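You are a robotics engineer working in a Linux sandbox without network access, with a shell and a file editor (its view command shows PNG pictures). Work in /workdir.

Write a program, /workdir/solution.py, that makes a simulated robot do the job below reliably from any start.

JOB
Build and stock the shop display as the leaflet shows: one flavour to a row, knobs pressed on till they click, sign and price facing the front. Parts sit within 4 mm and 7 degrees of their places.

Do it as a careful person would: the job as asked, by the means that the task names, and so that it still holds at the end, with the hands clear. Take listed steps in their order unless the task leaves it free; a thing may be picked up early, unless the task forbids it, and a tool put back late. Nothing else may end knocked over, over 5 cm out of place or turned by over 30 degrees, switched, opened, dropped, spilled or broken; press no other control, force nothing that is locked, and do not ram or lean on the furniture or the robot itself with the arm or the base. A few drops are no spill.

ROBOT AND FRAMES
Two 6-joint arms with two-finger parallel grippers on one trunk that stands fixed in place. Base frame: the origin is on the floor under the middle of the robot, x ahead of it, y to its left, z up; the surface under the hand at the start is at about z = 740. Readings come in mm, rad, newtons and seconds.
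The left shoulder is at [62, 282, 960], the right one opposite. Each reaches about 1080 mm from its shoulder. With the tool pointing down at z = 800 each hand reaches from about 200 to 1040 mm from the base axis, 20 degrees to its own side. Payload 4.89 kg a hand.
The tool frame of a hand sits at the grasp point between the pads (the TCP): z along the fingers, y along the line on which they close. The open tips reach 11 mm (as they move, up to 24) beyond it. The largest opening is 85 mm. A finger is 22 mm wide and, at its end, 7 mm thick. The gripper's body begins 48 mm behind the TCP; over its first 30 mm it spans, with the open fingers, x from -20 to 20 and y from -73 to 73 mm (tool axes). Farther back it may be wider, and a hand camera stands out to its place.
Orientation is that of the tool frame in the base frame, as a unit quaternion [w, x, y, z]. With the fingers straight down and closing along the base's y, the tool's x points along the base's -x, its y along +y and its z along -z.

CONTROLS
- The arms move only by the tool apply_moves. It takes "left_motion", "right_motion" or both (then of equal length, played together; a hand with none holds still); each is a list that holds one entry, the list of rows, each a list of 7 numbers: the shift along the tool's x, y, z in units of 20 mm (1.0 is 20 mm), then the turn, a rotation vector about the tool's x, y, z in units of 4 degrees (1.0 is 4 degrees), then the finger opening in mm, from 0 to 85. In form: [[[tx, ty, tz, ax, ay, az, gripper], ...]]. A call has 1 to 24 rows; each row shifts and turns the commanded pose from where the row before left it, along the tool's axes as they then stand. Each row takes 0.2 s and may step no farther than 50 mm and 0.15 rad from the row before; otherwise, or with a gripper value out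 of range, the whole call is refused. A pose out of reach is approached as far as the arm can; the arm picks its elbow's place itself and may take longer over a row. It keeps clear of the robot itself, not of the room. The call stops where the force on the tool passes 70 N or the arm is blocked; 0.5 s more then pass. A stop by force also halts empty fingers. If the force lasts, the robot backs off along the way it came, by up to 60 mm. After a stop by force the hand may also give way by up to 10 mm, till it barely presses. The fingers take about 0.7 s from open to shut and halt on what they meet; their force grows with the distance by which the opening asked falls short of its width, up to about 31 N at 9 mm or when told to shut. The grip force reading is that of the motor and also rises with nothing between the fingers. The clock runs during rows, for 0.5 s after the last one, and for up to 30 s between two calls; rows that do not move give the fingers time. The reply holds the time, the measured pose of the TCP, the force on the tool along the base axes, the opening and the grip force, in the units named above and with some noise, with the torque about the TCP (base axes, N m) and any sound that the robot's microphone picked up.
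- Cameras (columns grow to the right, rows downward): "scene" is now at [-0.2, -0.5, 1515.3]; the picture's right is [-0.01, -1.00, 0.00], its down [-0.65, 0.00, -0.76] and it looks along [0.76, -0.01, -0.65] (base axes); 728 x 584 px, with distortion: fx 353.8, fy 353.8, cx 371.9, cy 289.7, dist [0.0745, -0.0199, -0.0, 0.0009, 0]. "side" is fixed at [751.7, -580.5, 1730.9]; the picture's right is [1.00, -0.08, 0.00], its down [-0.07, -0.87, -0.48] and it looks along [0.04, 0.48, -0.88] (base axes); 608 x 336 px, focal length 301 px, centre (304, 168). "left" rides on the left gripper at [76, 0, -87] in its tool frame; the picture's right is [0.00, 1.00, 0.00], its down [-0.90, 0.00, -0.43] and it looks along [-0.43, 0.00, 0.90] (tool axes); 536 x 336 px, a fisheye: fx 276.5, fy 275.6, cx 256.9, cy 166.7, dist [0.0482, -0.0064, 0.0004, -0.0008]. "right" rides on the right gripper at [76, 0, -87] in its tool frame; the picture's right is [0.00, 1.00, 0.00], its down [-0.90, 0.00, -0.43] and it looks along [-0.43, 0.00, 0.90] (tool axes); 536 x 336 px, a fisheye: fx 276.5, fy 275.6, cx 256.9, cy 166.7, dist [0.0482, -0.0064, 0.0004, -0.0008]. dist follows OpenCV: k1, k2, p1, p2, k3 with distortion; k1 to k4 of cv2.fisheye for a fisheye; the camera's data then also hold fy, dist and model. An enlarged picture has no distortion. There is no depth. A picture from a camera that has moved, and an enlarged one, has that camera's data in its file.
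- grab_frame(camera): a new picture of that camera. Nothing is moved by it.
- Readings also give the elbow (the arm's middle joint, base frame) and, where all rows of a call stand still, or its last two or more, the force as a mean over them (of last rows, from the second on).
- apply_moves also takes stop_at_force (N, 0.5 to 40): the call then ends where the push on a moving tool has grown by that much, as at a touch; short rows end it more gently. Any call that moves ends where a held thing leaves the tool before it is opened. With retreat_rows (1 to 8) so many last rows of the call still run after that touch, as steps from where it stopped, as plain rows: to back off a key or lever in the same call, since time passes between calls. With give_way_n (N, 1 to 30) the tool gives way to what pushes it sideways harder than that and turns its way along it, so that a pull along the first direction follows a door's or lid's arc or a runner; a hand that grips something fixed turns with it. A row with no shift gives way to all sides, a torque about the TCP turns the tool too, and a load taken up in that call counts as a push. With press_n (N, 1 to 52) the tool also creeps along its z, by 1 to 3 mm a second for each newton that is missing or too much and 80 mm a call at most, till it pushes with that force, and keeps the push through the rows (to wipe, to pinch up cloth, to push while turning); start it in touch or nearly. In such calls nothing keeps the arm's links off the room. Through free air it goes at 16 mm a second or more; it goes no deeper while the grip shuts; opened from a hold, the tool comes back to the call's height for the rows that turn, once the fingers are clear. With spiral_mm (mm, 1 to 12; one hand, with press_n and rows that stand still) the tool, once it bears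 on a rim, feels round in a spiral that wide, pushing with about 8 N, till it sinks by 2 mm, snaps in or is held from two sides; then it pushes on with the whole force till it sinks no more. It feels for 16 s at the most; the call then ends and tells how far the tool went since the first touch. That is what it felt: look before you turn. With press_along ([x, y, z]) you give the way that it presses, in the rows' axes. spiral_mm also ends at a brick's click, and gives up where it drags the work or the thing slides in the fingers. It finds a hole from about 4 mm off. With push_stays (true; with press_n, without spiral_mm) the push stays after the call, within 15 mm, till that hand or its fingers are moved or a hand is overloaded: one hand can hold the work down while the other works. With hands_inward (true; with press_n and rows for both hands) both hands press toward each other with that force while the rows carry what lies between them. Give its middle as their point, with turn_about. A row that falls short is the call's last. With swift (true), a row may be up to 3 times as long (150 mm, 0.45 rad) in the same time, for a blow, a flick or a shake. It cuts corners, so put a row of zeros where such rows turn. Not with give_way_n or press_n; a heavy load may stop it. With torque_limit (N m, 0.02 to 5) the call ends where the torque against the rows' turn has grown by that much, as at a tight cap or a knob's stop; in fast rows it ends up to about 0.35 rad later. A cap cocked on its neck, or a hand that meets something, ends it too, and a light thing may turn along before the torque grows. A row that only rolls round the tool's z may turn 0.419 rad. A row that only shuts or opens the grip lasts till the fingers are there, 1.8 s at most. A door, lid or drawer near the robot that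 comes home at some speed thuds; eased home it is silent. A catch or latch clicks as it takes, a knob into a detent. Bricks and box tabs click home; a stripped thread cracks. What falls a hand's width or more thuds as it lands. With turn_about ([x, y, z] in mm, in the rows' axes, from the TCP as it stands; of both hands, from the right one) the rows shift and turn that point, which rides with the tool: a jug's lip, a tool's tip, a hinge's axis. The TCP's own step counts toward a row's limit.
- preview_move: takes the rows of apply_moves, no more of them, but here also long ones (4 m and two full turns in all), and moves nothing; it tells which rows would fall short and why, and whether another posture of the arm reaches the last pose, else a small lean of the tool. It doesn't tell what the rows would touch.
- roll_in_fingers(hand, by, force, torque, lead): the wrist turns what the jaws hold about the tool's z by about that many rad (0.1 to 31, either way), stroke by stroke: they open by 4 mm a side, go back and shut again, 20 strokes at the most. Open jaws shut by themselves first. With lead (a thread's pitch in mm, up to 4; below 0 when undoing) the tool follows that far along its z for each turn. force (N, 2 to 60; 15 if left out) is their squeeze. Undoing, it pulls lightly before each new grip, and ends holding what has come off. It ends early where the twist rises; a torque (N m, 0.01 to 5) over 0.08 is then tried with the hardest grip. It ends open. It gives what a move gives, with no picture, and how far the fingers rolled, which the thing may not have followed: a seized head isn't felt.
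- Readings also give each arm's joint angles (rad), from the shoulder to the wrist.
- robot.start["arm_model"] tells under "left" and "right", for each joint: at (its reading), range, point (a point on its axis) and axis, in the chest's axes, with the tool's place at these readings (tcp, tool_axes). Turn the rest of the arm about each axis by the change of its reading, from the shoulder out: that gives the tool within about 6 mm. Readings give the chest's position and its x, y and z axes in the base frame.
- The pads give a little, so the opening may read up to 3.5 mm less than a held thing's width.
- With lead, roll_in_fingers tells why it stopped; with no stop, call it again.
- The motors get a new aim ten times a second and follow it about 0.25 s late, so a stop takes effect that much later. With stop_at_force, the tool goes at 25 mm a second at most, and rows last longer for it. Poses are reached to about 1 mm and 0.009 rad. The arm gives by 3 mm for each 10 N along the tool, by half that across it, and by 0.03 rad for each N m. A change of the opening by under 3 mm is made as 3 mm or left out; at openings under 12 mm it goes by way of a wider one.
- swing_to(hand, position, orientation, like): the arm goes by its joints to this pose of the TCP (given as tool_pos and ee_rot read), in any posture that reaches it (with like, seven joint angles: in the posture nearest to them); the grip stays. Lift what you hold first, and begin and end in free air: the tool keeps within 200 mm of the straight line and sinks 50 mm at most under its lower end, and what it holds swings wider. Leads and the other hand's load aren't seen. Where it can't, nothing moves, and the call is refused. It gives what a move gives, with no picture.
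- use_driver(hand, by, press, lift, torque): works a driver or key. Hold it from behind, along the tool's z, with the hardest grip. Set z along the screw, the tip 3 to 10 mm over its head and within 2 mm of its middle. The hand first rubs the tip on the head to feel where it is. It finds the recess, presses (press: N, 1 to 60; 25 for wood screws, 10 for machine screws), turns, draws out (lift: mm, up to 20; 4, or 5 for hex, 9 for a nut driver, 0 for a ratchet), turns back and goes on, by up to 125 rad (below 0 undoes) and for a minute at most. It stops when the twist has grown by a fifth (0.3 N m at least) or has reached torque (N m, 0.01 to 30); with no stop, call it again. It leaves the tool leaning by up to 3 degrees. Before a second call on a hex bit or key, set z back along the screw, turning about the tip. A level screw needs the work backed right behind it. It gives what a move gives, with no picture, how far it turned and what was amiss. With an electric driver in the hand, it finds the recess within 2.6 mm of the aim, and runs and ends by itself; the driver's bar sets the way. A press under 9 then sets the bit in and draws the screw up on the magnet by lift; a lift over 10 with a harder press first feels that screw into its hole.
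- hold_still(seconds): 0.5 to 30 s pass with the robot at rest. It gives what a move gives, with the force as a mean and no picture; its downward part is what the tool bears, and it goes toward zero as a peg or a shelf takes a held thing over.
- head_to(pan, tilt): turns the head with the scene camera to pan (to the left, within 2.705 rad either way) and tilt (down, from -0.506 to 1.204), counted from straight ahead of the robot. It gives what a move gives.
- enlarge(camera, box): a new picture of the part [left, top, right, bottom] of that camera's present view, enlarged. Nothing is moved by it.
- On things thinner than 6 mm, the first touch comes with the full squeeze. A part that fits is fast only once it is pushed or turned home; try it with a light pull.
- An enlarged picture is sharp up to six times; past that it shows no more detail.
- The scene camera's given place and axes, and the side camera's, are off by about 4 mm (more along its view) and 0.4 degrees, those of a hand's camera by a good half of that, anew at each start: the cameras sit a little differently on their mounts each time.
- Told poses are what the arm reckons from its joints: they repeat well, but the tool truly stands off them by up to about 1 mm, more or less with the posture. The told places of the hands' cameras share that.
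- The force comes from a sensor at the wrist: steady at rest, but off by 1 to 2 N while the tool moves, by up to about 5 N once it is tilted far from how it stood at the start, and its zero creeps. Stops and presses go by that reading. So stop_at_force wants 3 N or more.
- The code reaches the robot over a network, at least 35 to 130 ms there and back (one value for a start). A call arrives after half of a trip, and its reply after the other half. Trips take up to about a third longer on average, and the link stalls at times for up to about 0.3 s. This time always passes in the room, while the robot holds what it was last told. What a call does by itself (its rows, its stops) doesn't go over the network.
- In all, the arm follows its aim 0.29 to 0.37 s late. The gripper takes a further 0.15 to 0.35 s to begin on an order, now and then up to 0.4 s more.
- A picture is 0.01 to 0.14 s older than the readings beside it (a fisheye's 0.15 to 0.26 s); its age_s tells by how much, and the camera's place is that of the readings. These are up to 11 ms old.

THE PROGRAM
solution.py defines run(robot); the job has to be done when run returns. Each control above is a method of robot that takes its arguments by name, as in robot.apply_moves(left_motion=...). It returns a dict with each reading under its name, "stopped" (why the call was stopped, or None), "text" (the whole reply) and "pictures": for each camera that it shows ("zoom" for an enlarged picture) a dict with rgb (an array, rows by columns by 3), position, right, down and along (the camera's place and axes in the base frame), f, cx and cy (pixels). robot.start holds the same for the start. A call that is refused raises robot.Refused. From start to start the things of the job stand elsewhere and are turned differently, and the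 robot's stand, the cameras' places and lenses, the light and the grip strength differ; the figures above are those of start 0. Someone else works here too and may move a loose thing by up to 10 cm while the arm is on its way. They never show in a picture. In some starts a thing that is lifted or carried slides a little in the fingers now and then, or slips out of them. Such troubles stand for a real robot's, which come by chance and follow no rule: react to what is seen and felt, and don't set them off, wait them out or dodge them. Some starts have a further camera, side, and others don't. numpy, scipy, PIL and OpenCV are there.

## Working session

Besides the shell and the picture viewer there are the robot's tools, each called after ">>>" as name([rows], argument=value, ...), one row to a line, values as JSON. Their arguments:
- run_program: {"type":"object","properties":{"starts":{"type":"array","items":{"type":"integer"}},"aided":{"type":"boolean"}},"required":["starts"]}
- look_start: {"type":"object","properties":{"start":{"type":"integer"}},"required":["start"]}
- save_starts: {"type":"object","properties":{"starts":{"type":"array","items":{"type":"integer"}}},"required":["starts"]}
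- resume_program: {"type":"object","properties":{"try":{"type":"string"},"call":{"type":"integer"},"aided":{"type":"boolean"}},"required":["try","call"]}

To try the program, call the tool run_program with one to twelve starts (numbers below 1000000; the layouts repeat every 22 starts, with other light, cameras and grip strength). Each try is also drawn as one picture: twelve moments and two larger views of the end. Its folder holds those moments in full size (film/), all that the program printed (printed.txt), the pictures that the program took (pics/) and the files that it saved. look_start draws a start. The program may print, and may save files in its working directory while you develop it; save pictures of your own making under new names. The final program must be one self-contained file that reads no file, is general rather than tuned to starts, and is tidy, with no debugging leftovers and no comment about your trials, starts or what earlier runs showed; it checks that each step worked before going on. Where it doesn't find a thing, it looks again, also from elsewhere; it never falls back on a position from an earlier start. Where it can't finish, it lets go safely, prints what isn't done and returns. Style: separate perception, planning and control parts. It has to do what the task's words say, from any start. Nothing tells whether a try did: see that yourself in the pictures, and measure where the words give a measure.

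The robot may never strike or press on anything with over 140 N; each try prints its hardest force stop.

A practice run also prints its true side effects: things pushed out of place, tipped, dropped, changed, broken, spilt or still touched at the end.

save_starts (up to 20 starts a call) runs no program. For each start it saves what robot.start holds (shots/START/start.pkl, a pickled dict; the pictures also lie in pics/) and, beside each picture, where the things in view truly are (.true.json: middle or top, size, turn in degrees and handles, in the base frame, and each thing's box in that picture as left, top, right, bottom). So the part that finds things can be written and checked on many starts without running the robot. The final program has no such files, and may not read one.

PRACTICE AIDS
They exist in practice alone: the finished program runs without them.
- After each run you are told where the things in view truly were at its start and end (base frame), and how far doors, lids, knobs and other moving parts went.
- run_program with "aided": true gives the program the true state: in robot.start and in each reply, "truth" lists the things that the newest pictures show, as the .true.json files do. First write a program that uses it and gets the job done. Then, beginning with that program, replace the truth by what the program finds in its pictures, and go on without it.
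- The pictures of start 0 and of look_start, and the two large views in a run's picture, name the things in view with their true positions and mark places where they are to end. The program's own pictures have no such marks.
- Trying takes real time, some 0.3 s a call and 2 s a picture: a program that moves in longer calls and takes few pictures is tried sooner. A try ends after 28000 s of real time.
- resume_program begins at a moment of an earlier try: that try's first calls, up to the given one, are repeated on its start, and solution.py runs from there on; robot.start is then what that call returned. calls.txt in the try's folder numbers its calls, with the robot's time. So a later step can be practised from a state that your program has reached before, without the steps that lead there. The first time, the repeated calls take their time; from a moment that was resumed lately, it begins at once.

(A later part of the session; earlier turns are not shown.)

```bash
cd /workdir && cat src/c_robot.py src/d_perception.py
```

```text
# ======================================================================================
# Model of the robot
# ======================================================================================

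UPPER_ARM, FOREARM, WRIST_LINK, TOOL_LINK, SIDE_OFFSET = 425.0, 392.0, 100.0, 241.9, 134.0
FULL_OPENING = 85.0
PAD_HALF_WIDTH = 11.0
CAMERA_IN_TOOL = make_pose((76.3, 0, -86.5), np.array([[0, -0.9026, -0.4305], [1, 0, 0],
                                                       [0, -0.4305, 0.9026]]))


def tool_poses(coordinates):
    """Poses from rows of x, y, z, yaw, roll and tilt.

    With all angles zero the fingers point down and close along y.  Tilt leans them about
    the line on which they close, away from the hand's camera.
    """
    coordinates = np.asarray(coordinates, float)
    rows = coordinates.reshape(-1, 6)
    poses = np.tile(np.eye(4), (len(rows), 1, 1))
    poses[:, :3, 3] = rows[:, :3]
    angles = np.c_[rows[:, 3:5], np.pi - rows[:, 5]]
    poses[:, :3, :3] = Rotation.from_euler("ZXY", angles).as_matrix()
    return poses.reshape(coordinates.shape[:-1] + (4, 4))


def tip_reach(opening):
    """How far the finger tips stand beyond the tool point."""
    return 24.7 - 0.97 * (57 - np.sqrt(57 ** 2 - (opening / 2 - 5) ** 2))


def finger_solids(opening):
    tip, face = tip_reach(opening), opening / 2
    solids = []
    for side in (-1, 1):
        knuckle = (0, side * (face + 26), tip - 50)
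        elbow = (0, side * (58 + 0.08 * opening), -63 - 0.25 * opening)
        solids += [box((-11, 11), (side * face, side * (face + 7.5)), (tip - 37.5, tip)),
                   box((-8, 8), (side * (face + 7.5), side * (face + 14)), (tip - 40, tip - 6)),
                   bar((0, side * (face + 8), tip - 38), (0, side * 14, -80), 34, 12),
                   bar((0, side * (face + 10), tip - 43), (0, side * (face + 33), tip - 51), 28, 12),
                   bar(knuckle, elbow, 28, 13)]
    return solids


HAND_SOLIDS = [box((-20, 20), (-26, 26), (-75, -48)),
               box((-20, 20), (-43, 43), (-102, -66)),
               box((-55, -30), (-17, 17), (-120, -83)),
               bar((36, 0, -121), (72, 0, -104), 11),
               box((-13, 13), (-17, 17), (-13, 13)).moved(shift(82, 0, -100) @ turn(EY * -25 * DEG)),
               cylinder(0, 0, (-297, -100), 78)]


class Kinematics:
    """Closed-form postures and the outline of one six-joint arm."""

    def __init__(self, name, start):
        self.name = name
        self.inward = 1 if name == "right" else -1
        self.shoulder = np.add(start["chest position"], start["arm_model"][name]["point"][0])

    def solve(self, poses):
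        """The joints' centres and a few joint angles for a stack of tool poses."""
        along = poses[:, :3, 2]
        wrist = poses[:, :3, 3] - TOOL_LINK * along
        offset = wrist - self.shoulder
        distance = np.maximum(length(offset[:, :2]), SIDE_OFFSET + 1)
        heading = np.arctan2(offset[:, 1], offset[:, 0]) - self.inward * np.arcsin(SIDE_OFFSET / distance)
        ahead = np.stack([np.cos(heading), np.sin(heading), 0 * heading], -1)
        across = self.inward * np.cross(EZ, ahead)
        pitch = np.arctan2(dot(along, ahead), -along[:, 2])
        link = np.cos(pitch)[:, None] * ahead + np.sin(pitch)[:, None] * EZ
        forearm_end = wrist - WRIST_LINK * link - SIDE_OFFSET * across
        out, up = dot(forearm_end - self.shoulder, ahead), forearm_end[:, 2] - self.shoulder[2]
        stretch = np.hypot(out, up)
        cosine = (stretch ** 2 - UPPER_ARM ** 2 - FOREARM ** 2) / (2 * UPPER_ARM * FOREARM)
        bend = np.arccos(np.clip(cosine, -1, 1))
        lean = np.arctan2(out, up) - np.arctan2(FOREARM * np.sin(bend), UPPER_ARM + FOREARM * np.cos(bend))
        elbow = self.shoulder + UPPER_ARM * (np.sin(lean)[:, None] * ahead + np.cos(lean)[:, None] * EZ)
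        return dict(heading=heading, across=across, link=link, wrist=wrist, elbow=elbow,
                    forearm_end=forearm_end, stretch=stretch, splay=np.arcsin(dot(along, across)),
                    roll=np.arctan2(dot(poses[:, :3, 1], link), -dot(poses[:, :3, 0], link)))

    def slack(self, poses):
        """How many mm of reach are to spare; negative where a pose is out of reach."""
        joints = self.solve(poses)
        usable = (np.abs(joints["roll"]) < 166 * DEG) & (np.abs(joints["splay"]) < 62 * DEG)
        spare = np.minimum(UPPER_ARM + FOREARM - 9 - joints["stretch"], joints["stretch"] - 300)
        return np.where(usable, spare, -100.0)

    def coordinates(self, pose):
        """The row for tool_poses, with the yaw on the branch that the wrist can turn through."""
        yaw, roll, pitch = Rotation.from_matrix(pose[:3, :3]).as_euler("ZXY")
        heading = self.solve(pose[None])["heading"][0]
        return np.r_[pose[:3, 3], heading + wrap(yaw - heading), roll, wrap(np.pi - pitch)]

    def links(self, poses):
        """Start, end and radius of each link behind the hand."""
        joints = self.solve(poses)
        across, elbow, end = joints["across"], joints["elbow"], joints["forearm_end"]
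        return [(self.shoulder + 138 * across, elbow + 138 * across, 60),
                (elbow - 50 * across, elbow + 200 * across, 62),
                (elbow, end, 45),
                (end - 55 * across, end + SIDE_OFFSET * across, 42),
                (joints["wrist"] - (WRIST_LINK + 55) * joints["link"], joints["wrist"], 42)]

    def outline(self, pose, opening):
        hand = [solid.moved(pose) for solid in HAND_SOLIDS + finger_solids(opening)]
        return hand + [bar(a[0], b[0], 2 * radius) for a, b, radius in self.links(pose[None])]

    def link_spheres(self, poses):
        steps = np.linspace(0, 1, 6)[None, :, None]
        links = self.links(poses)[2:]
        centres = [a[:, None] + steps * (b - a)[:, None] for a, b, _ in links]
        return np.concatenate(centres, 1), np.repeat([radius + 4.0 for *_, radius in links], 6)


# ======================================================================================
# Perception: colours
# ======================================================================================

# Logs of red over green, of blue over green and of brightness, each relative to the table.
PALETTE = {"table": (0.0, 0.0, -0.1), "white": (0.15, -0.15, 0.2), "print": (0.13, -0.45, 0.1),
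           "wood": (0.31, -0.41, -0.05), "yellow": (0.35, -1.15, 0.0), "orange": (0.71, -0.85, -0.15),
           "red": (1.02, -0.23, -0.35), "brown": (0.48, -0.38, -0.7), "green": (0.07, -0.47, -0.85),
           "blue": (-0.15, 0.37, -0.55), "black": (0.16, -0.12, -0.9)}
COLOUR_SPREAD = np.array([0.06, 0.1, 0.35], np.float32)


def colour_features(rgb):
    red, green, blue = np.moveaxis(cv2.GaussianBlur(rgb.astype(np.float32), (0, 0), 0.7) + 8, -1, 0)
    return np.log(np.stack([red / green, blue / green, red + green + blue], -1))


def table_tone(features, least_share=0.08):
    """The table's colour in a picture, or None where too little of it shows."""
    red, blue, brightness = np.moveaxis(features[::3, ::3], -1, 0)
    bluish = (red < -0.07) & (blue > -0.03) & (blue < 0.3) & (brightness > 5.2)
    return np.median(features[::3, ::3][bluish], 0) if bluish.mean() > least_share else None


class View:
    """A picture without distortion, with the camera's pose and the solids in the way."""

    def __init__(self, camera, rgb, pose, focal, centre):
        self.camera, self.rgb, self.pose = camera, rgb, pose
        self.focal, self.centre = focal, np.asarray(centre, float)
        self.blockers = []
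        self.features = colour_features(rgb)
        self.tone = table_tone(self.features)

    @property
    def eye(self):
        return self.pose[:3, 3]

    @cached_property
    def chances(self):
        """For each colour of the palette, how likely each pixel is to have it."""
        relative = (self.features - self.tone) / COLOUR_SPREAD
        fits = {}
        for name, colour in PALETTE.items():
            gap = relative - np.float32(colour) / COLOUR_SPREAD
            fits[name] = (1 + np.einsum("ijk,ijk->ij", gap, gap) / 4) ** -4
        total = sum(fits.values())
        return {name: fit / total for name, fit in fits.items()}

    @cached_property
    def smooth(self):
        return cv2.GaussianBlur(self.rgb.astype(np.float32), (0, 0), 0.8)

    def chance(self, colours):
        return sum(self.chances[colour] for colour in colours)

    def project(self, points):
        local = (points - self.eye) @ self.pose[:3, :3]
        return local[..., :2] * self.focal / np.maximum(local[..., 2:], 1.0) + self.centre

    def rays(self, pixels):
        return np.c_[(pixels - self.centre) / self.focal, np.ones(len(pixels))] @ self.pose[:3, :3].T

    def on_level(self, pixels, height):
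        rays = self.rays(pixels)
        return self.eye + rays * (height - self.eye[2]) / np.minimum(rays[:, 2:], -0.05)

    def shows(self, pixels, margin=0):
        height, width = self.rgb.shape[:2]
        return np.all((pixels >= margin) & (pixels < np.array([width, height]) - 1 - margin), -1)

    def hull(self, *point_sets):
        """Mask of the pixels inside the outline of any of the sets of points."""
        mask = np.zeros(self.rgb.shape[:2], np.uint8)
        for points in point_sets:
            if ((points - self.eye) @ self.pose[:3, 2]).min() > 5:
                cv2.fillConvexPoly(mask, cv2.convexHull(np.round(self.project(points)).astype(np.int32)), 1)
        return mask > 0

    def outline(self, solids, grow=0.0):
        return self.hull(*[Solid(solid.pose, solid.half + grow, solid.round).corners() for solid in solids])

    def accounted_for(self, thing):
        """Mask of the pixels where a thing is expected and its colours show."""
        mask = self.outline(thing.solids(), 2.5)
        if mask.any() and thing.kind not in TUBS:
            colours = {colour for solid in (*thing.kind.solids, *thing.kind.labels) for colour in solid.colours}
            mask &= self.chance(colours) > 0.25
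        return mask


def stitch(views):
    """One view from several enlargements of the same camera's present view."""
    focal = min(view.focal for view in views)
    spans = [(np.array([[0, 0], view.rgb.shape[1::-1]]) - view.centre) * focal / view.focal for view in views]
    low, high = np.min(spans, (0, 1)), np.max(spans, (0, 1))
    size = tuple(int(side) for side in high - low)
    canvas = np.zeros(size[::-1] + (3,), np.uint8)
    for view in views:
        scale = focal / view.focal
        warp = np.c_[np.eye(2) * scale, -low - view.centre * scale]
        cv2.warpAffine(view.rgb, warp, size, canvas, cv2.INTER_LINEAR, cv2.BORDER_TRANSPARENT)
    return View(views[0].camera, canvas, views[0].pose, focal, -low)


def find_table(view):
    """Corners of the table top, from the largest patch of its colour."""
    mask = (view.chances["table"] > 0.6) & ~view.outline(view.blockers, 15)
    mask = cv2.morphologyEx(mask.astype(np.uint8), cv2.MORPH_OPEN, np.ones((5, 5), np.uint8))
    contour = max(cv2.findContours(mask, cv2.RETR_EXTERNAL, cv2.CHAIN_APPROX_NONE)[0], key=cv2.contourArea)
    points = view.on_level(contour[:, 0], TABLE)[:, :2]
    return cv2.boxPoints(cv2.minAreaRect(points.astype(np.float32))).astype(float)


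def inside_by(polygon, points):
    """How far each point lies inside a convex polygon."""
    sides = unit(np.roll(polygon, -1, 0) - polygon)
    normals = np.c_[-sides[:, 1], sides[:, 0]]
    normals *= np.sign(dot(normals, polygon.mean(0) - polygon))[:, None]
    return (points[..., :2] @ normals.T - dot(normals, polygon)).min(-1)


# ======================================================================================
# Perception: finding parts by their colours
# ======================================================================================

def surface_samples(solid, count, random):
    """Points spread over a solid's faces, a little in from their edges, and their normals."""
    half = solid.half
    inner = np.maximum(half - 1.5 - max(solid.fillets) / 2, 0.5 * half)
    areas = np.array([half[1] * half[2], half[0] * half[2], half[0] * half[1]])
    axes = random.choice(3, count, p=areas / areas.sum())
    normals = np.eye(3)[axes] * random.choice((-1, 1), (count, 1))
    points = random.uniform(-1, 1, (count, 3))
    if solid.round:
        outward = unit(random.normal(size=(count, 3)) * (1, 1, 0))
        points[:, :2] = outward[:, :2] * np.sqrt(random.uniform(size=(count, 1)))
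        normals = np.where(axes[:, None] < 2, outward, normals)
        points[axes < 2, :2] = 0
    else:
        points *= 1 - np.abs(normals)
    points = np.where(np.abs(normals) == 1, 0, points) * inner + normals * half
    return transform(solid.pose, points), normals @ solid.pose[:3, :3].T


@lru_cache(maxsize=None)
def pattern_of(kind):
    """Points on a kind's surface with their normals, and the colours to expect at each."""
    random = np.random.default_rng(0)
    coloured = [solid for solid in kind.solids if solid.colours]
    shares = np.array([np.sqrt(solid.half @ np.roll(solid.half, 1)) for solid in coloured])
    palettes = sorted({solid.colours for solid in coloured + list(kind.labels)})
    rows = []
    for solid, share in zip(coloured, shares / shares.sum()):
        points, normals = surface_samples(solid, int(500 * share), random)
        layers = np.full(len(points), palettes.index(solid.colours))
        for label in kind.labels:
            layers[label.distance(points) < 0.05] = palettes.index(label.colours)
        others = [other.distance(points) > 0.5 for other in kind.solids if other is not solid]
        sunk = points - normals * (1 - np.abs(normals[:, 2:])) * min(2.0, 0.25 * solid.half.min())
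        rows.append(np.c_[sunk, normals, layers][np.all(others + [layers >= 0], 0)])
    rows = random.permutation(np.vstack(rows))
    return rows[:, :3], rows[:, 3:6], rows[:, 6].astype(int), palettes


@dataclass
class Match:
    """A pose, how well the colours bear it out (-1 to 1), and the share of the thing in view."""
    pose: np.ndarray
    score: float
    share: float

    @property
    def good(self):
        return self.share > 0.4 and self.score > max(0.25, 0.42 * self.share)


class Matcher:
    """Rates poses of one kind by the colours in a view, leaving out what else is known."""

    def __init__(self, view, kind, covered):
        self.view, self.kind = view, kind
        self.points, self.normals, self.layers, palettes = pattern_of(kind)
        unknown = covered | (view.rgb.max(-1) == 0)
        votes = [np.where(unknown, 0, 2 * view.chance(colours) - 1) for colours in palettes]
        self.votes = np.pad(np.array(votes, np.float32), ((0, 0), (1, 1), (1, 1)))
        self.main_colour = (view.chance(kind.solids[0].colours) > 0.6) & ~unknown

    def rate(self, poses, count=None):
        """For each pose: votes for it less those against, votes cast, and votes possible."""
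        points = transform(poses, self.points[:count])
        normals = self.normals[:count] @ np.swapaxes(poses[:, :3, :3], 1, 2)
        weights = np.maximum(dot(normals, unit(self.view.eye - points)) - 0.1, 0)
        limits = np.array(self.votes.shape[:0:-1]) - 1
        pixels = np.clip(self.view.project(points) + 1.5, 0, limits).astype(int)
        votes = self.votes[self.layers[:count], pixels[..., 1], pixels[..., 0]]
        return dot(weights, votes), dot(weights, votes != 0), weights.sum(1) + 1e-6

    def promising(self, points, radius):
        """Whether enough of the kind's main colour shows around each point."""
        sums = cv2.integral(self.main_colour.astype(np.uint8))
        scale = self.view.focal / length(points - self.view.eye)
        pixels, limits = self.view.project(points), self.main_colour.shape[::-1]
        (left, top), (right, bottom) = (np.clip(pixels + side * radius * scale[:, None], 0, limits).astype(int).T
                                        for side in (-1, 1))
        found = sums[bottom, right] + sums[top, left] - sums[top, right] - sums[bottom, left]
        return found / scale ** 2 > 0.5 * np.prod(np.sort(self.kind.solids[0].half)[::2])

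    def best_of(self, spots, rest, keep):
        """The best few rows of x, y and yaw, sifted with more and more of the pattern."""
        for count in (16, 60, None):
            scores = np.concatenate([self.rate(resting(part, rest), count)[0]
                                     for part in np.array_split(spots, len(spots) // 20000 + 1)])
            order = np.argsort(-scores)[:max(len(spots) // 12, 150) if count else keep]
            spots = spots[order]
        return spots

    def polish(self, spot, rest, step, yaw_step):
        for scale in (1, 1, 0.5, 0.5, 0.25, 0.25):
            offsets = lattice((-step, 0, step), (-step, 0, step), np.unique((-yaw_step, 0, yaw_step)))
            spots = spot + offsets * scale
            scores = self.rate(resting(spots, rest))[0]
            spot = spots[scores > scores.max() - 0.3].mean(0)
        return spot

    def search(self, region, rest=np.eye(4)):
        """The best match with its middle inside a convex region."""
        size = np.ptp(transform(rest, self.kind.corners), axis=0)
        period = self.kind.period if rest[2, 2] ** 2 > 0.9 else 2 * np.pi
        step = np.clip(np.sqrt(size[0] * size[1]) / 9, 4, 16)
        yaw_step = min(1.6 * step / size[:2].max(), 0.3) if period else 0
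        xs, ys = (np.arange(low, high, step) for low, high in zip(region.min(0), region.max(0)))
        places = lattice(xs, ys)
        middles = np.c_[places, np.full(len(places), TABLE + size[2] / 2)]
        places = places[(inside_by(region, places) > 0) & self.promising(middles, 0.6 * size.max())]
        if not len(places):
            return Match(None, -1.0, 0.0)
        yaws = np.arange(0, period, yaw_step) if period else np.zeros(1)
        spots = np.c_[np.repeat(places, len(yaws), 0), np.tile(yaws, len(places))]
        spots = self.best_of(spots, rest, 5)
        if period > np.pi:
            spots = np.vstack([spots, spots + (0, 0, np.pi)])
        poses = resting(np.array([self.polish(spot, rest, step / 2, yaw_step / 2) for spot in spots]), rest)
        return self.judge(poses[np.argmax(self.rate(poses)[0])])

    def near(self, pose):
        """The best match within a few mm of a pose."""
        spot = np.r_[pose[:2, 3], 0.0]
        rest = shift(-spot[0], -spot[1], -TABLE) @ pose
        spot = self.polish(spot, rest, 3.0, 4 / self.kind.size.max() if self.kind.period else 0.0)
        return self.judge(resting(spot[None], rest)[0])

    def judge(self, pose):
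        net, cast, possible = np.ravel(self.rate(pose[None]))
        return Match(pose, net / possible, cast / possible)


# ======================================================================================
# Perception: exact poses from edges
# ======================================================================================

SWELL_DOUBT = 0.6  # pixels by which blur may make all outlines look larger or smaller


def edge_rows(solid, step):
    """Points along a solid's edges, each edge being a tube as thick as its fillet.

    A row holds the point on the tube's axis, the tangent, the normals of the two faces
    that meet there, and the tube's radius.
    """
    half, rows = solid.half, []

    def add(points, tangents, first, second, radius):
        rows.append(np.column_stack(np.broadcast_arrays(points, tangents, first, second)
                                    + (np.full(len(points), radius),)))

    if solid.round:
        outward = ring(max(12, int(2 * np.pi * half[0] / step)))
        for end, fillet in zip((-EZ, EZ), solid.fillets):
            add(outward * (half[0] - fillet) + end * (half[2] - fillet), np.cross(EZ, outward),
                outward, end, fillet)
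        axis = spread(half[2] - max(solid.fillets) - 1, step)[:, None] * EZ
        for tangent in (EZ, -EZ):
            add(axis, tangent, 0.0, 0.0, half[0])
    else:
        fillet = solid.fillets[0]
        for axis in range(3):
            tangent, across, up = np.roll(np.eye(3), -axis, 0)
            along = spread(half[axis] - 1.5, step)[:, None] * tangent
            for first, second in itertools.product((across, -across), (up, -up)):
                add(along + (first + second) * (half - fillet), tangent, first, second, fillet)
    rows = np.vstack(rows)
    rows[:, 3:12] = (rows[:, 3:12].reshape(-1, 3) @ solid.pose[:3, :3].T).reshape(-1, 9)
    rows[:, :3] = transform(solid.pose, rows[:, :3])
    return rows


@lru_cache(maxsize=None)
def edges_of(kind):
    """Edge rows of a kind: for each solid, and for the rim of each hollow."""
    step = np.clip(kind.size.max() / 40, 0.8, 4)
    flush = tuple(label.colours[0] for label in kind.labels if label.half[0] == kind.solids[0].half[0])
    groups = [(edge_rows(solid, step), solid.colours + flush * (solid is kind.solids[0]), False)
              for solid in kind.solids]
    for hollow in kind.hollows:
        rows = edge_rows(hollow, step)
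        on_top = np.maximum(rows[:, 8], rows[:, 11]) > 0.9
        groups.append((rows[on_top], hollow.colours, True))
    return groups


def visible_edges(rows, rim, eye):
    """Edge points seen from the eye, their normals across the line of sight, and which are outlines."""
    points, tangents, first, second = rows[:, :12].reshape(-1, 4, 3).transpose(1, 0, 2)
    toward = unit(eye - points)
    normals = unit(np.cross(tangents, toward))
    mantle = length(first) < 0.5
    facing = np.stack([dot(first, toward), dot(second, toward)])
    if rim:
        sides = np.where(first[:, 2:] > 0.9, second, first)
        return points, -normals * np.sign(dot(normals, sides))[:, None], toward[:, 2] > 0.2, ~mantle & False
    crease = facing.min(0) > 0.1
    outline = mantle | (facing.prod(0) < 0)
    lit = np.where((facing[0] > facing[1])[:, None], first, second)
    normals *= np.where(mantle | (dot(normals, np.where(crease[:, None], lit, first + second)) > 0), 1, -1)[:, None]
    sine = np.where(mantle, rows[:, 12] / length(np.cross(eye - points, tangents)), 0)[:, None]
    normals = normals * np.sqrt(1 - np.minimum(sine, 1) ** 2) + np.cross(normals, tangents) * sine
    bulge = np.where(crease[:, None], unit(first + second), normals)
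    return points + bulge * rows[:, 12:], normals, outline | (crease & (rows[:, 12] < 1.2)), outline


def sample(image, pixels):
    return cv2.remap(image, pixels.astype(np.float32), None, cv2.INTER_LINEAR, borderMode=cv2.BORDER_REPLICATE)


def seek_edges(view, points, normals, outline, colours, rim, reach):
    """How far along its normal each edge point is seen, in mm, the size of a pixel, and a weight."""
    pixels = view.project(points)
    across = view.project(points + 0.1 * normals) - pixels
    sideways = view.project(points + 0.1 * np.cross(normals, unit(points - view.eye))) - pixels
    direction = unit(sideways)[:, ::-1] * (1, -1)
    direction *= np.sign(dot(direction, across))[:, None]
    pixel_size = 0.1 / dot(direction, across)
    step = np.maximum(reach / pixel_size, 2.5) / 16
    steps = np.arange(-17, 18)
    line = pixels[:, None] + (step[:, None] * steps)[..., None] * direction[:, None]
    nudge = (np.maximum(step, 0.8)[:, None] * direction)[:, None]
    change = sample(view.smooth, line + nudge) - sample(view.smooth, line - nudge)
    contrast = np.maximum(-change.sum(-1) / 1.7, 0) if rim else length(change)
    merit = np.sqrt(contrast) * (1 - 0.6 * (steps / 17) ** 2)
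    if colours:
        chance, aside = view.chance(colours), (2.5 * direction)[:, None]
        same_beyond = sample(chance, line + aside)
        merit *= (0.1 + sample(chance, line - aside)) * np.where(outline[:, None], 1 - 0.6 * same_beyond,
                                                                 0.3 + 0.7 * same_beyond)
    peaks = (contrast[:, 1:-1] >= contrast[:, :-2]) & (contrast[:, 1:-1] > contrast[:, 2:])
    merit = merit[:, 1:-1] * peaks
    best, index = merit.argmax(1) + 1, np.arange(len(points))
    before, peak, after = (contrast[index, best + k] for k in (-1, 0, 1))
    between = np.clip(0.5 * (after - before) / np.maximum(2 * peak - before - after, 1e-6), -0.5, 0.5)
    weight = np.clip(merit.max(1) / 2.5 - 0.3, 0, 1)
    return (steps[best] + between) * step * pixel_size, pixel_size, weight


def measure_edges(view, thing, others, reach):
    """Rows of point, normal, offset, pixel size and weight for a thing's edges that are in view."""
    eye, found = transform(inverse(thing.pose), view.eye), []
    for part, (rows, _, rim) in enumerate(edges_of(thing.kind)):
        points, normals, usable, outline = visible_edges(rows, rim, eye)
        siblings = [solid for k, solid in enumerate(thing.kind.solids) if solid.colours and k != part]
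        usable &= ~hidden(siblings, eye, points + 1.5 * unit(eye - points), -0.3)
        points, normals = transform(thing.pose, points), normals @ thing.pose[:3, :3].T
        usable &= view.shows(view.project(points), 5)
        found.append(np.c_[points, normals, outline, np.full(len(points), part)][usable])
    found = np.vstack(found)
    probes = found[:, :3] + 1.5 * unit(view.eye - found[:, :3])
    found = found[~(hidden(others, view.eye, probes, 0.3) | hidden(view.blockers, view.eye, probes, 1.0))]
    result = [np.zeros((0, 10))]
    for part, (_, colours, rim) in enumerate(edges_of(thing.kind)):
        rows = found[found[:, 7] == part]
        if len(rows):
            seen = seek_edges(view, rows[:, :3], rows[:, 3:6], rows[:, 6] > 0, colours, rim, reach)
            result.append(np.column_stack((rows[:, :6],) + seen + (rows[:, 7],)))
    return np.vstack(result)


def small_motion(step):
    return make_pose(step[:3], Rotation.from_rotvec(step[3:]).as_matrix())


def sensitivity(frame, points, normals):
    """How far each point moves along its normal with a small motion of a frame."""
    points, normals = transform(inverse(frame), points), normals @ frame[:3, :3]
    return np.c_[normals, np.cross(points, normals)]


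@dataclass(eq=False)
class Unknown:
    """Things that move as one, and how far they may be off along and about a frame's axes."""
    things: list
    frame: np.ndarray
    doubt: tuple
    agreement: float = 0.0
    count: int = 0

    @property
    def borne_out(self):
        return self.count >= 20 and self.agreement > 0.45

    def move(self, step):
        motion = self.frame @ small_motion(step) @ inverse(self.frame)
        for thing in self.things:
            thing.pose = motion @ thing.pose
        self.frame = motion @ self.frame


def fit_edges(views, unknowns, things, reach=5.0, cameras=None):
    """Moves the unknowns till their edges lie on those in the views.

    The things are all that may stand in the way.  cameras gives, by name, the doubt in
    the mounting of each camera that is to be fitted as well.
    """
    cameras = cameras or {}
    doubts = np.r_[np.ravel([unknown.doubt for unknown in unknowns] + list(cameras.values())), SWELL_DOUBT]
    columns = {key: slice(6 * k, 6 * k + 6) for k, key in enumerate(list(unknowns) + list(cameras))}
    total = np.zeros(len(doubts))
    for reach in np.maximum(reach * np.array([1, 0.8, 0.55, 0.35, 0.22, 0.15, 0.15]), 0.7):
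        blocks = []
        for unknown in unknowns:
            agreeing = []
            for view in views:
                rows = np.vstack([measure_edges(view, thing, opaque_solids(things, thing), reach)
                                  for thing in unknown.things])
                offsets, pixel_sizes, weights = rows[:, 6:9].T
                slopes = np.zeros((len(rows), len(doubts)))
                slopes[:, columns[unknown]] = sensitivity(unknown.frame, rows[:, :3], rows[:, 3:6])
                if view.camera in cameras:
                    slopes[:, columns[view.camera]] = -sensitivity(view.pose, rows[:, :3], rows[:, 3:6])
                slopes[:, -1] = pixel_sizes
                noise = np.hypot(0.4 * pixel_sizes, 0.12)
                trust = weights / noise ** 2 * min(1.0, 40 / max(weights.sum(), 1))
                blocks.append(np.c_[slopes, offsets, trust, np.maximum(1.5 * noise, 0.2 * reach)])
                agreeing.append((np.abs(offsets) < 3 * noise) & (weights > 0.2))
            agreeing = np.concatenate(agreeing)
            unknown.count, unknown.agreement = len(agreeing), agreeing.sum() / max(len(agreeing), 1)
        step = robust_step(np.vstack(blocks), doubts, total)
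        total[:-1] += step[:-1]
        for unknown in unknowns:
            unknown.move(step[columns[unknown]])
        for view in views:
            if view.camera in cameras:
                view.pose = view.pose @ small_motion(step[columns[view.camera]])


def opaque_solids(things, but):
    return [solid for thing in things if thing is not but for solid in thing.solids() if solid.colours]


def robust_step(rows, doubts, so_far):
    """Least squares step for rows of slopes, offset, trust and scale, with outliers played down."""
    slopes, (offsets, trust, scales) = rows[:, :-3], rows[:, -3:].T
    step = np.zeros(len(doubts))
    for widening in (4, 2, 1, 1):
        weights = trust / (1 + ((offsets - slopes @ step) / (widening * scales)) ** 2)
        step = np.linalg.solve(slopes.T @ (slopes * weights[:, None]) + np.diag(doubts ** -2.0),
                               slopes.T @ (weights * offsets) - so_far / doubts ** 2)
    return step
```

```bash
cd /workdir && cat src/d_world.py
```

```text
# ======================================================================================
# Perception: the cameras, and what is known of the work
# ======================================================================================

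FLAT_DOUBT = (6.0, 6.0, 0.05, 1e-3, 1e-3, 0.08)
SEATED_DOUBT = (1.0, 1.0, 0.4, 0.004, 0.004, 0.005)
FREE_DOUBT = (4.0, 4.0, 4.0, 0.08, 0.08, 0.08)
GRIPPED_DOUBT = (0.6, 0.5, 0.5, 0.004, 0.006, 0.01)
SLID_DOUBT = (0.8, 0.5, 5.0, 0.004, 0.03, 0.01)
TWISTED_DOUBT = (5.0, 0.8, 5.0, 0.01, 0.15, 0.03)
HEAD_DOUBT = (2.0, 2.0, 4.0, 0.002, 0.002, 0.002)
MOUNT_DOUBT = {"left": (2.5, 2.5, 3.5, 0.005, 0.005, 0.005), "right": (2.5, 2.5, 3.5, 0.005, 0.005, 0.005),
               "scene": (20.0, 20.0, 20.0, 0.02, 0.02, 0.02)}


def camera_pose(picture):
    axes = np.c_[picture["right"], picture["down"], picture["along"]]
    return make_pose(picture["position"], Rotation.from_matrix(axes).as_matrix())


class Eyes:
    """Takes the pictures and keeps each camera's mounting error and colour cast."""

    def __init__(self, robot, arms):
        self.robot, self.arms = robot, arms
        self.lenses = robot.start["pictures"]
        self.mounts = {camera: np.eye(4) for camera in MOUNT_DOUBT}
        self.tones = {camera: table_tone(colour_features(self.lenses[camera]["rgb"]), 0.01)
                      for camera in MOUNT_DOUBT}

    def enlarge(self, camera, low, high):
        limits = self.lenses[camera]["rgb"].shape[1::-1]
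        frame = [int(edge) for edge in np.clip([low, high], 0, limits).ravel()]
        picture = self.robot.enlarge(camera=camera, box=frame)["pictures"]["zoom"]
        view = View(camera, picture["rgb"], camera_pose(picture) @ self.mounts[camera], picture["f"],
                    (picture["cx"], picture["cy"]))
        if view.tone is None:
            view.tone = self.tones[camera]
        self.tones[camera] = view.tone
        view.blockers = [solid for arm in self.arms for solid in arm.solids()]
        snapshot(view)  #D
        return view

    def from_hand(self, arm, half_width=185):
        lens = self.lenses[arm.name]
        return self.enlarge(arm.name, (lens["cx"] - half_width, 0), (lens["cx"] + half_width, 2 * lens["cy"]))

    def from_head(self, points):
        lens = self.lenses["scene"]
        local = transform(inverse(camera_pose(lens)), points)
        slopes = local[:, :2] / local[:, 2:]
        squares = dot(slopes, slopes)[:, None]
        pixels = slopes * (1 + lens["dist"][0] * squares + lens["dist"][1] * squares ** 2) * lens["f"]
        pixels += (lens["cx"], lens["cy"])
        return self.enlarge("scene", pixels.min(0) - 4, pixels.max(0) + 4)

    def overview(self):
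        """The whole table top, seen from the head."""
        tiles = [self.from_head(lattice((540, 1200), (y - 260, y + 260), (TABLE, TABLE + 120)))
                 for y in (-500, -60, 380)]
        view = stitch(tiles)
        view.tone, view.blockers = self.tones["scene"] if view.tone is None else view.tone, tiles[0].blockers
        return view

    def calibrate(self, base, views):
        """Finds how the cameras really sit from several views of the base; tells if that worked."""
        head, hand = (next(view for view in views if (view.camera == "scene") == wanted) for wanted in (True, False))
        told = {view.camera: view.pose for view in views}
        from_head = base.pose
        match = Matcher(hand, BASE, hand.outline(hand.blockers, 3.0)).search(base.pose[:2, 3] + 50 * ring(8)[:, :2])
        if not match.good:
            return False
        base.pose = min((match.pose, match.pose @ turn(EZ * np.pi)), key=lambda pose: misfit(BASE, pose, from_head)[1])
        fit_edges([hand], [Unknown([base], base.pose, FLAT_DOUBT)], [base], 6.0)
        head.pose = base.pose @ inverse(from_head) @ head.pose
        unknown = Unknown([base], base.pose, FLAT_DOUBT)
        fit_edges(views, [unknown], [base], 10.0, {camera: MOUNT_DOUBT[camera] for camera in told})
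        note("calibration", unknown.agreement)  #D
        if unknown.agreement < 0.7:
            return False
        for camera, pose in {view.camera: view.pose for view in views}.items():
            self.mounts[camera] = self.mounts[camera] @ inverse(told[camera]) @ pose
        return True


class World:
    """What is known of the table, the loose parts and the display."""

    def __init__(self):
        self.table = None
        self.things = []
        self.steps = leaflet_steps()
        self.places = [place for step in self.steps for place in step]
        self.held = None
        self.upset = False

    @property
    def base(self):
        return next((thing for thing in self.things if thing.kind is BASE), None)

    def fitted(self):
        return [place.thing for place in self.places if place.thing]

    def display(self):
        return [self.base] + self.fitted()

    def loose(self, *kinds):
        taken = self.fitted() + [self.held]
        return [thing for thing in self.things if thing not in taken and (not kinds or thing.kind in kinds)]

    def missing(self):
        return [kind for kind, count in KIT.items() if sum(thing.kind is kind for thing in self.things) < count]

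    def others(self, *things):
        return [thing for thing in self.things if thing not in things]

    def forget(self, thing):
        self.things.remove(thing)
        for place in self.places:
            if place.thing is thing:
                place.thing = None

    def goal(self, place):
        """The pose for a part, allowing for the play of the parts that carry it."""
        due, found = [], []
        for support in place.supports:
            if support.thing:
                marks = np.outer((-PEG_X, PEG_X) if support.kind is SHELF else (0,), EX)
                due.append(transform(support.pose, marks))
                seen = transform(inverse(self.base.pose) @ support.thing.pose, marks)
                found.append(seen[np.argsort(seen[:, 0])])
        if not due:
            return self.base.pose @ place.pose
        due, found = np.vstack(due), np.vstack(found)
        twist = np.arctan2(*(found[-1] - found[0])[1::-1]) if len(due) > 1 else 0.0
        play = shift(*(found - due).mean(0)[:2]) @ turn(EZ * twist, due.mean(0))
        return self.base.pose @ play @ place.pose

    def matcher(self, view, kind, but=()):
        """A matcher that leaves out the robot and the pixels which other things account for."""
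        covered = view.outline(view.blockers, 3.0)
        for thing in self.others(*but):
            covered |= view.accounted_for(thing)
        if kind is LEAFLET:
            covered |= ~view.hull(np.c_[self.table, np.full(4, TABLE)])
        return Matcher(view, kind, covered)

    def find(self, view, kind):
        """One more part of a kind in a view, or None.  After an upset it may also lie on its side."""
        matcher, found = self.matcher(view, kind), []
        for rest in rests_of(kind)[:None if self.upset else 1]:
            match = matcher.search(self.table, rest)
            if match.good:
                thing = Thing(kind, match.pose)
                agreement = 1.0 if kind is LEAFLET else self.refine(view, thing, match.pose)
                note("found", kind.name, thing.pose[:3, 3], thing.pose[2, 2], match.score, match.share, agreement)  #D
                if agreement and self.has_room(thing):
                    found.append((agreement + match.score + 0.1 * rest[2, 2], thing))
        return max(found, key=lambda option: option[0])[1] if found else None

    def find_missing(self, view):
        """Looks for the parts whose whereabouts aren't known."""
        for kind in self.missing():
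            while kind in self.missing() and (thing := self.find(view, kind)):
                self.things.append(thing)

    def refine(self, view, thing, start):
        """Fits a thing to its edges, from a pose and at that height; tells how well they agree, or 0."""
        before, thing.pose = thing.pose, start
        unknown = Unknown([thing], make_pose(start[:3, 3]), FLAT_DOUBT)
        fit_edges([view], [unknown], self.things, 4.0)
        if not unknown.borne_out:
            thing.pose = before
        return unknown.agreement * unknown.borne_out

    def has_room(self, thing):
        spheres = thing.kind.spheres
        centres = transform(thing.pose[None], spheres[:, :3])
        return clearance(solids_of(self.others(thing)), centres, spheres[:, 3])[0] > -6

    def check_loose(self, view, around=None):
        """Checks the loose parts in a view and looks for any that are gone; returns those seen."""
        seen = []
        for thing in self.loose():
            if thing.kind in (LEAFLET, BASE) or not view.shows(view.project(thing.middle())):
                continue
            if around is not None and length(thing.middle()[:2] - around[:2]) > 110 + thing.kind.size[0] / 2:
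                continue
            pose, match = thing.pose, self.matcher(view, thing.kind, [thing]).near(thing.pose)
            if around is None and match.good and length((match.pose - pose)[:3, 3]) < 7:
                agreement = 1.0
            else:
                agreement = self.refine(view, thing, pose)
            if agreement < 0.7 and match.good:
                fitted, thing.pose = thing.pose, match.pose
                if self.refine(view, thing, match.pose) < agreement:
                    thing.pose = fitted
            if agreement or match.good:
                seen.append(thing)
            elif match.share > 0.5:
                note("gone", thing.kind.name, thing.pose[:2, 3], match.score, match.share)  #D
                self.forget(thing)
        known = list(self.things)
        self.find_missing(view)
        return seen + [thing for thing in self.things if thing not in known]

    def fit_display(self, views, reach=5.0):
        """Fits the base and all that stands on it as one; tells whether it was seen there."""
        things = self.display()
        before = [thing.pose for thing in things]
        unknown = Unknown(things, self.base.pose, FLAT_DOUBT)
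        heads = {"scene": HEAD_DOUBT} if len({view.camera == "scene" for view in views}) > 1 else {}
        fit_edges(views, [unknown], self.things, reach, heads)
        note("display", (self.base.pose - before[0])[:3, 3], unknown.agreement, unknown.count)  #D
        if not unknown.borne_out:
            for thing, pose in zip(things, before):
                thing.pose = pose
        return unknown.borne_out

    def fit_seated(self, views, things):
        """Fits parts of the display within their play."""
        for thing in things:
            before, unknown = thing.pose, Unknown([thing], thing.pose, SEATED_DOUBT)
            fit_edges(views, [unknown], self.things, 1.8)
            note("  seat", thing.kind.name, unknown.agreement, unknown.count, delta(before, before, thing.pose))  #D
            if not unknown.borne_out:
                thing.pose = before

    def fit_anew(self, views, thing, frame, guesses):
        """Fits a thing from guesses, each a motion of a frame and a doubt, the likeliest first.

        Returns the number of the guess that was borne out best, or None.
        """
        expected, trials = thing.pose, []
        for number, (motion, doubt) in enumerate(guesses):
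            thing.pose = frame @ motion @ inverse(frame) @ expected
            unknown = Unknown([thing], frame @ motion, doubt)
            fit_edges(views, [unknown], self.things, np.clip(1.2 * max(doubt), 2, 5))
            note("  fit", thing.kind.name, unknown.agreement, unknown.count, delta(frame, expected, thing.pose))  #D
            if unknown.borne_out:
                trials.append((unknown.agreement - 0.06 * np.sqrt(number), number, thing.pose))
            if trials and max(trials)[0] > 0.9 - 0.05 * number:
                break
        _, number, thing.pose = max(trials, default=(0, None, expected))
        return number

    def fit_held(self, views, tool):
        """Fits the part in a hand; tells whether it was seen, and whether it has slid."""
        closing = unit(tool[:3, 1] * (1, 1, 0))
        frame = make_pose(transform(tool, EZ * 14), np.c_[np.cross(closing, EZ), closing, EZ])
        guesses = [(shift(), GRIPPED_DOUBT), (shift(z=-5), SLID_DOUBT), (shift(z=-11), SLID_DOUBT),
                   (shift(z=4), SLID_DOUBT), (shift(), TWISTED_DOUBT)]
        guesses += [(turn(EY * angle), TWISTED_DOUBT) for angle in np.array([-1, 1]) * 12 / self.held.kind.size.max()]
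        number = self.fit_anew(views, self.held, frame, guesses)
        return number is not None, bool(number)

    def fit_placed(self, views, thing):
        """Fits a part that should be in its place; tells whether it was seen there or near there."""
        frame = make_pose(thing.pose[:3, 3], self.base.pose[:3, :3])
        guesses = [(shift(), SEATED_DOUBT), (shift(), FREE_DOUBT), (shift(z=5), FREE_DOUBT), (shift(z=10), FREE_DOUBT)]
        guesses += [(shift(*(6 * way + 7 * EZ)), FREE_DOUBT) for way in ring(4)]
        return self.fit_anew(views, thing, frame, guesses) is not None

    def in_place(self, thing, place):
        distance, angle = misfit(thing.kind, thing.pose, self.base.pose @ place.pose)
        note("seated", place.name, distance, angle / DEG, (inverse(self.base.pose @ place.pose) @ thing.pose)[:3, 3])  #D
        return distance < 3.2 and angle < 5 * DEG

    def display_stands(self, view):
        """Whether the head's view shows the display where it is thought to be."""
        things = [Thing(thing.kind, thing.pose) for thing in self.display()]
        unknown = Unknown(things, self.base.pose, FLAT_DOUBT)
        fit_edges([view], [unknown], things + self.others(*self.display()), 5.0)
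        return unknown.borne_out and misfit(BASE, things[0].pose, self.base.pose)[0] < 4

    def find_display(self, view):
        """Looks for the display around where it last stood; tells whether it was found."""
        things, pose = self.display(), self.base.pose
        solids = [solid.moved(inverse(pose)) for solid in solids_of(things)]
        matcher = self.matcher(view, Kind("display", solids, 2 * np.pi), things)
        match = matcher.search(pose[:2, 3] + 150 * ring(8)[:, :2])
        if not match.good:
            return False
        found = min((match.pose, match.pose @ turn(EZ * np.pi)), key=lambda option: misfit(BASE, option, pose)[1])
        self.move_display(found)
        return self.fit_display([view], 8.0)

    def move_display(self, pose):
        motion = flat_pose(*pose[:2, 3], TABLE, yaw_of(pose)) @ inverse(self.base.pose)
        for thing in self.display():
            thing.pose = motion @ thing.pose
```

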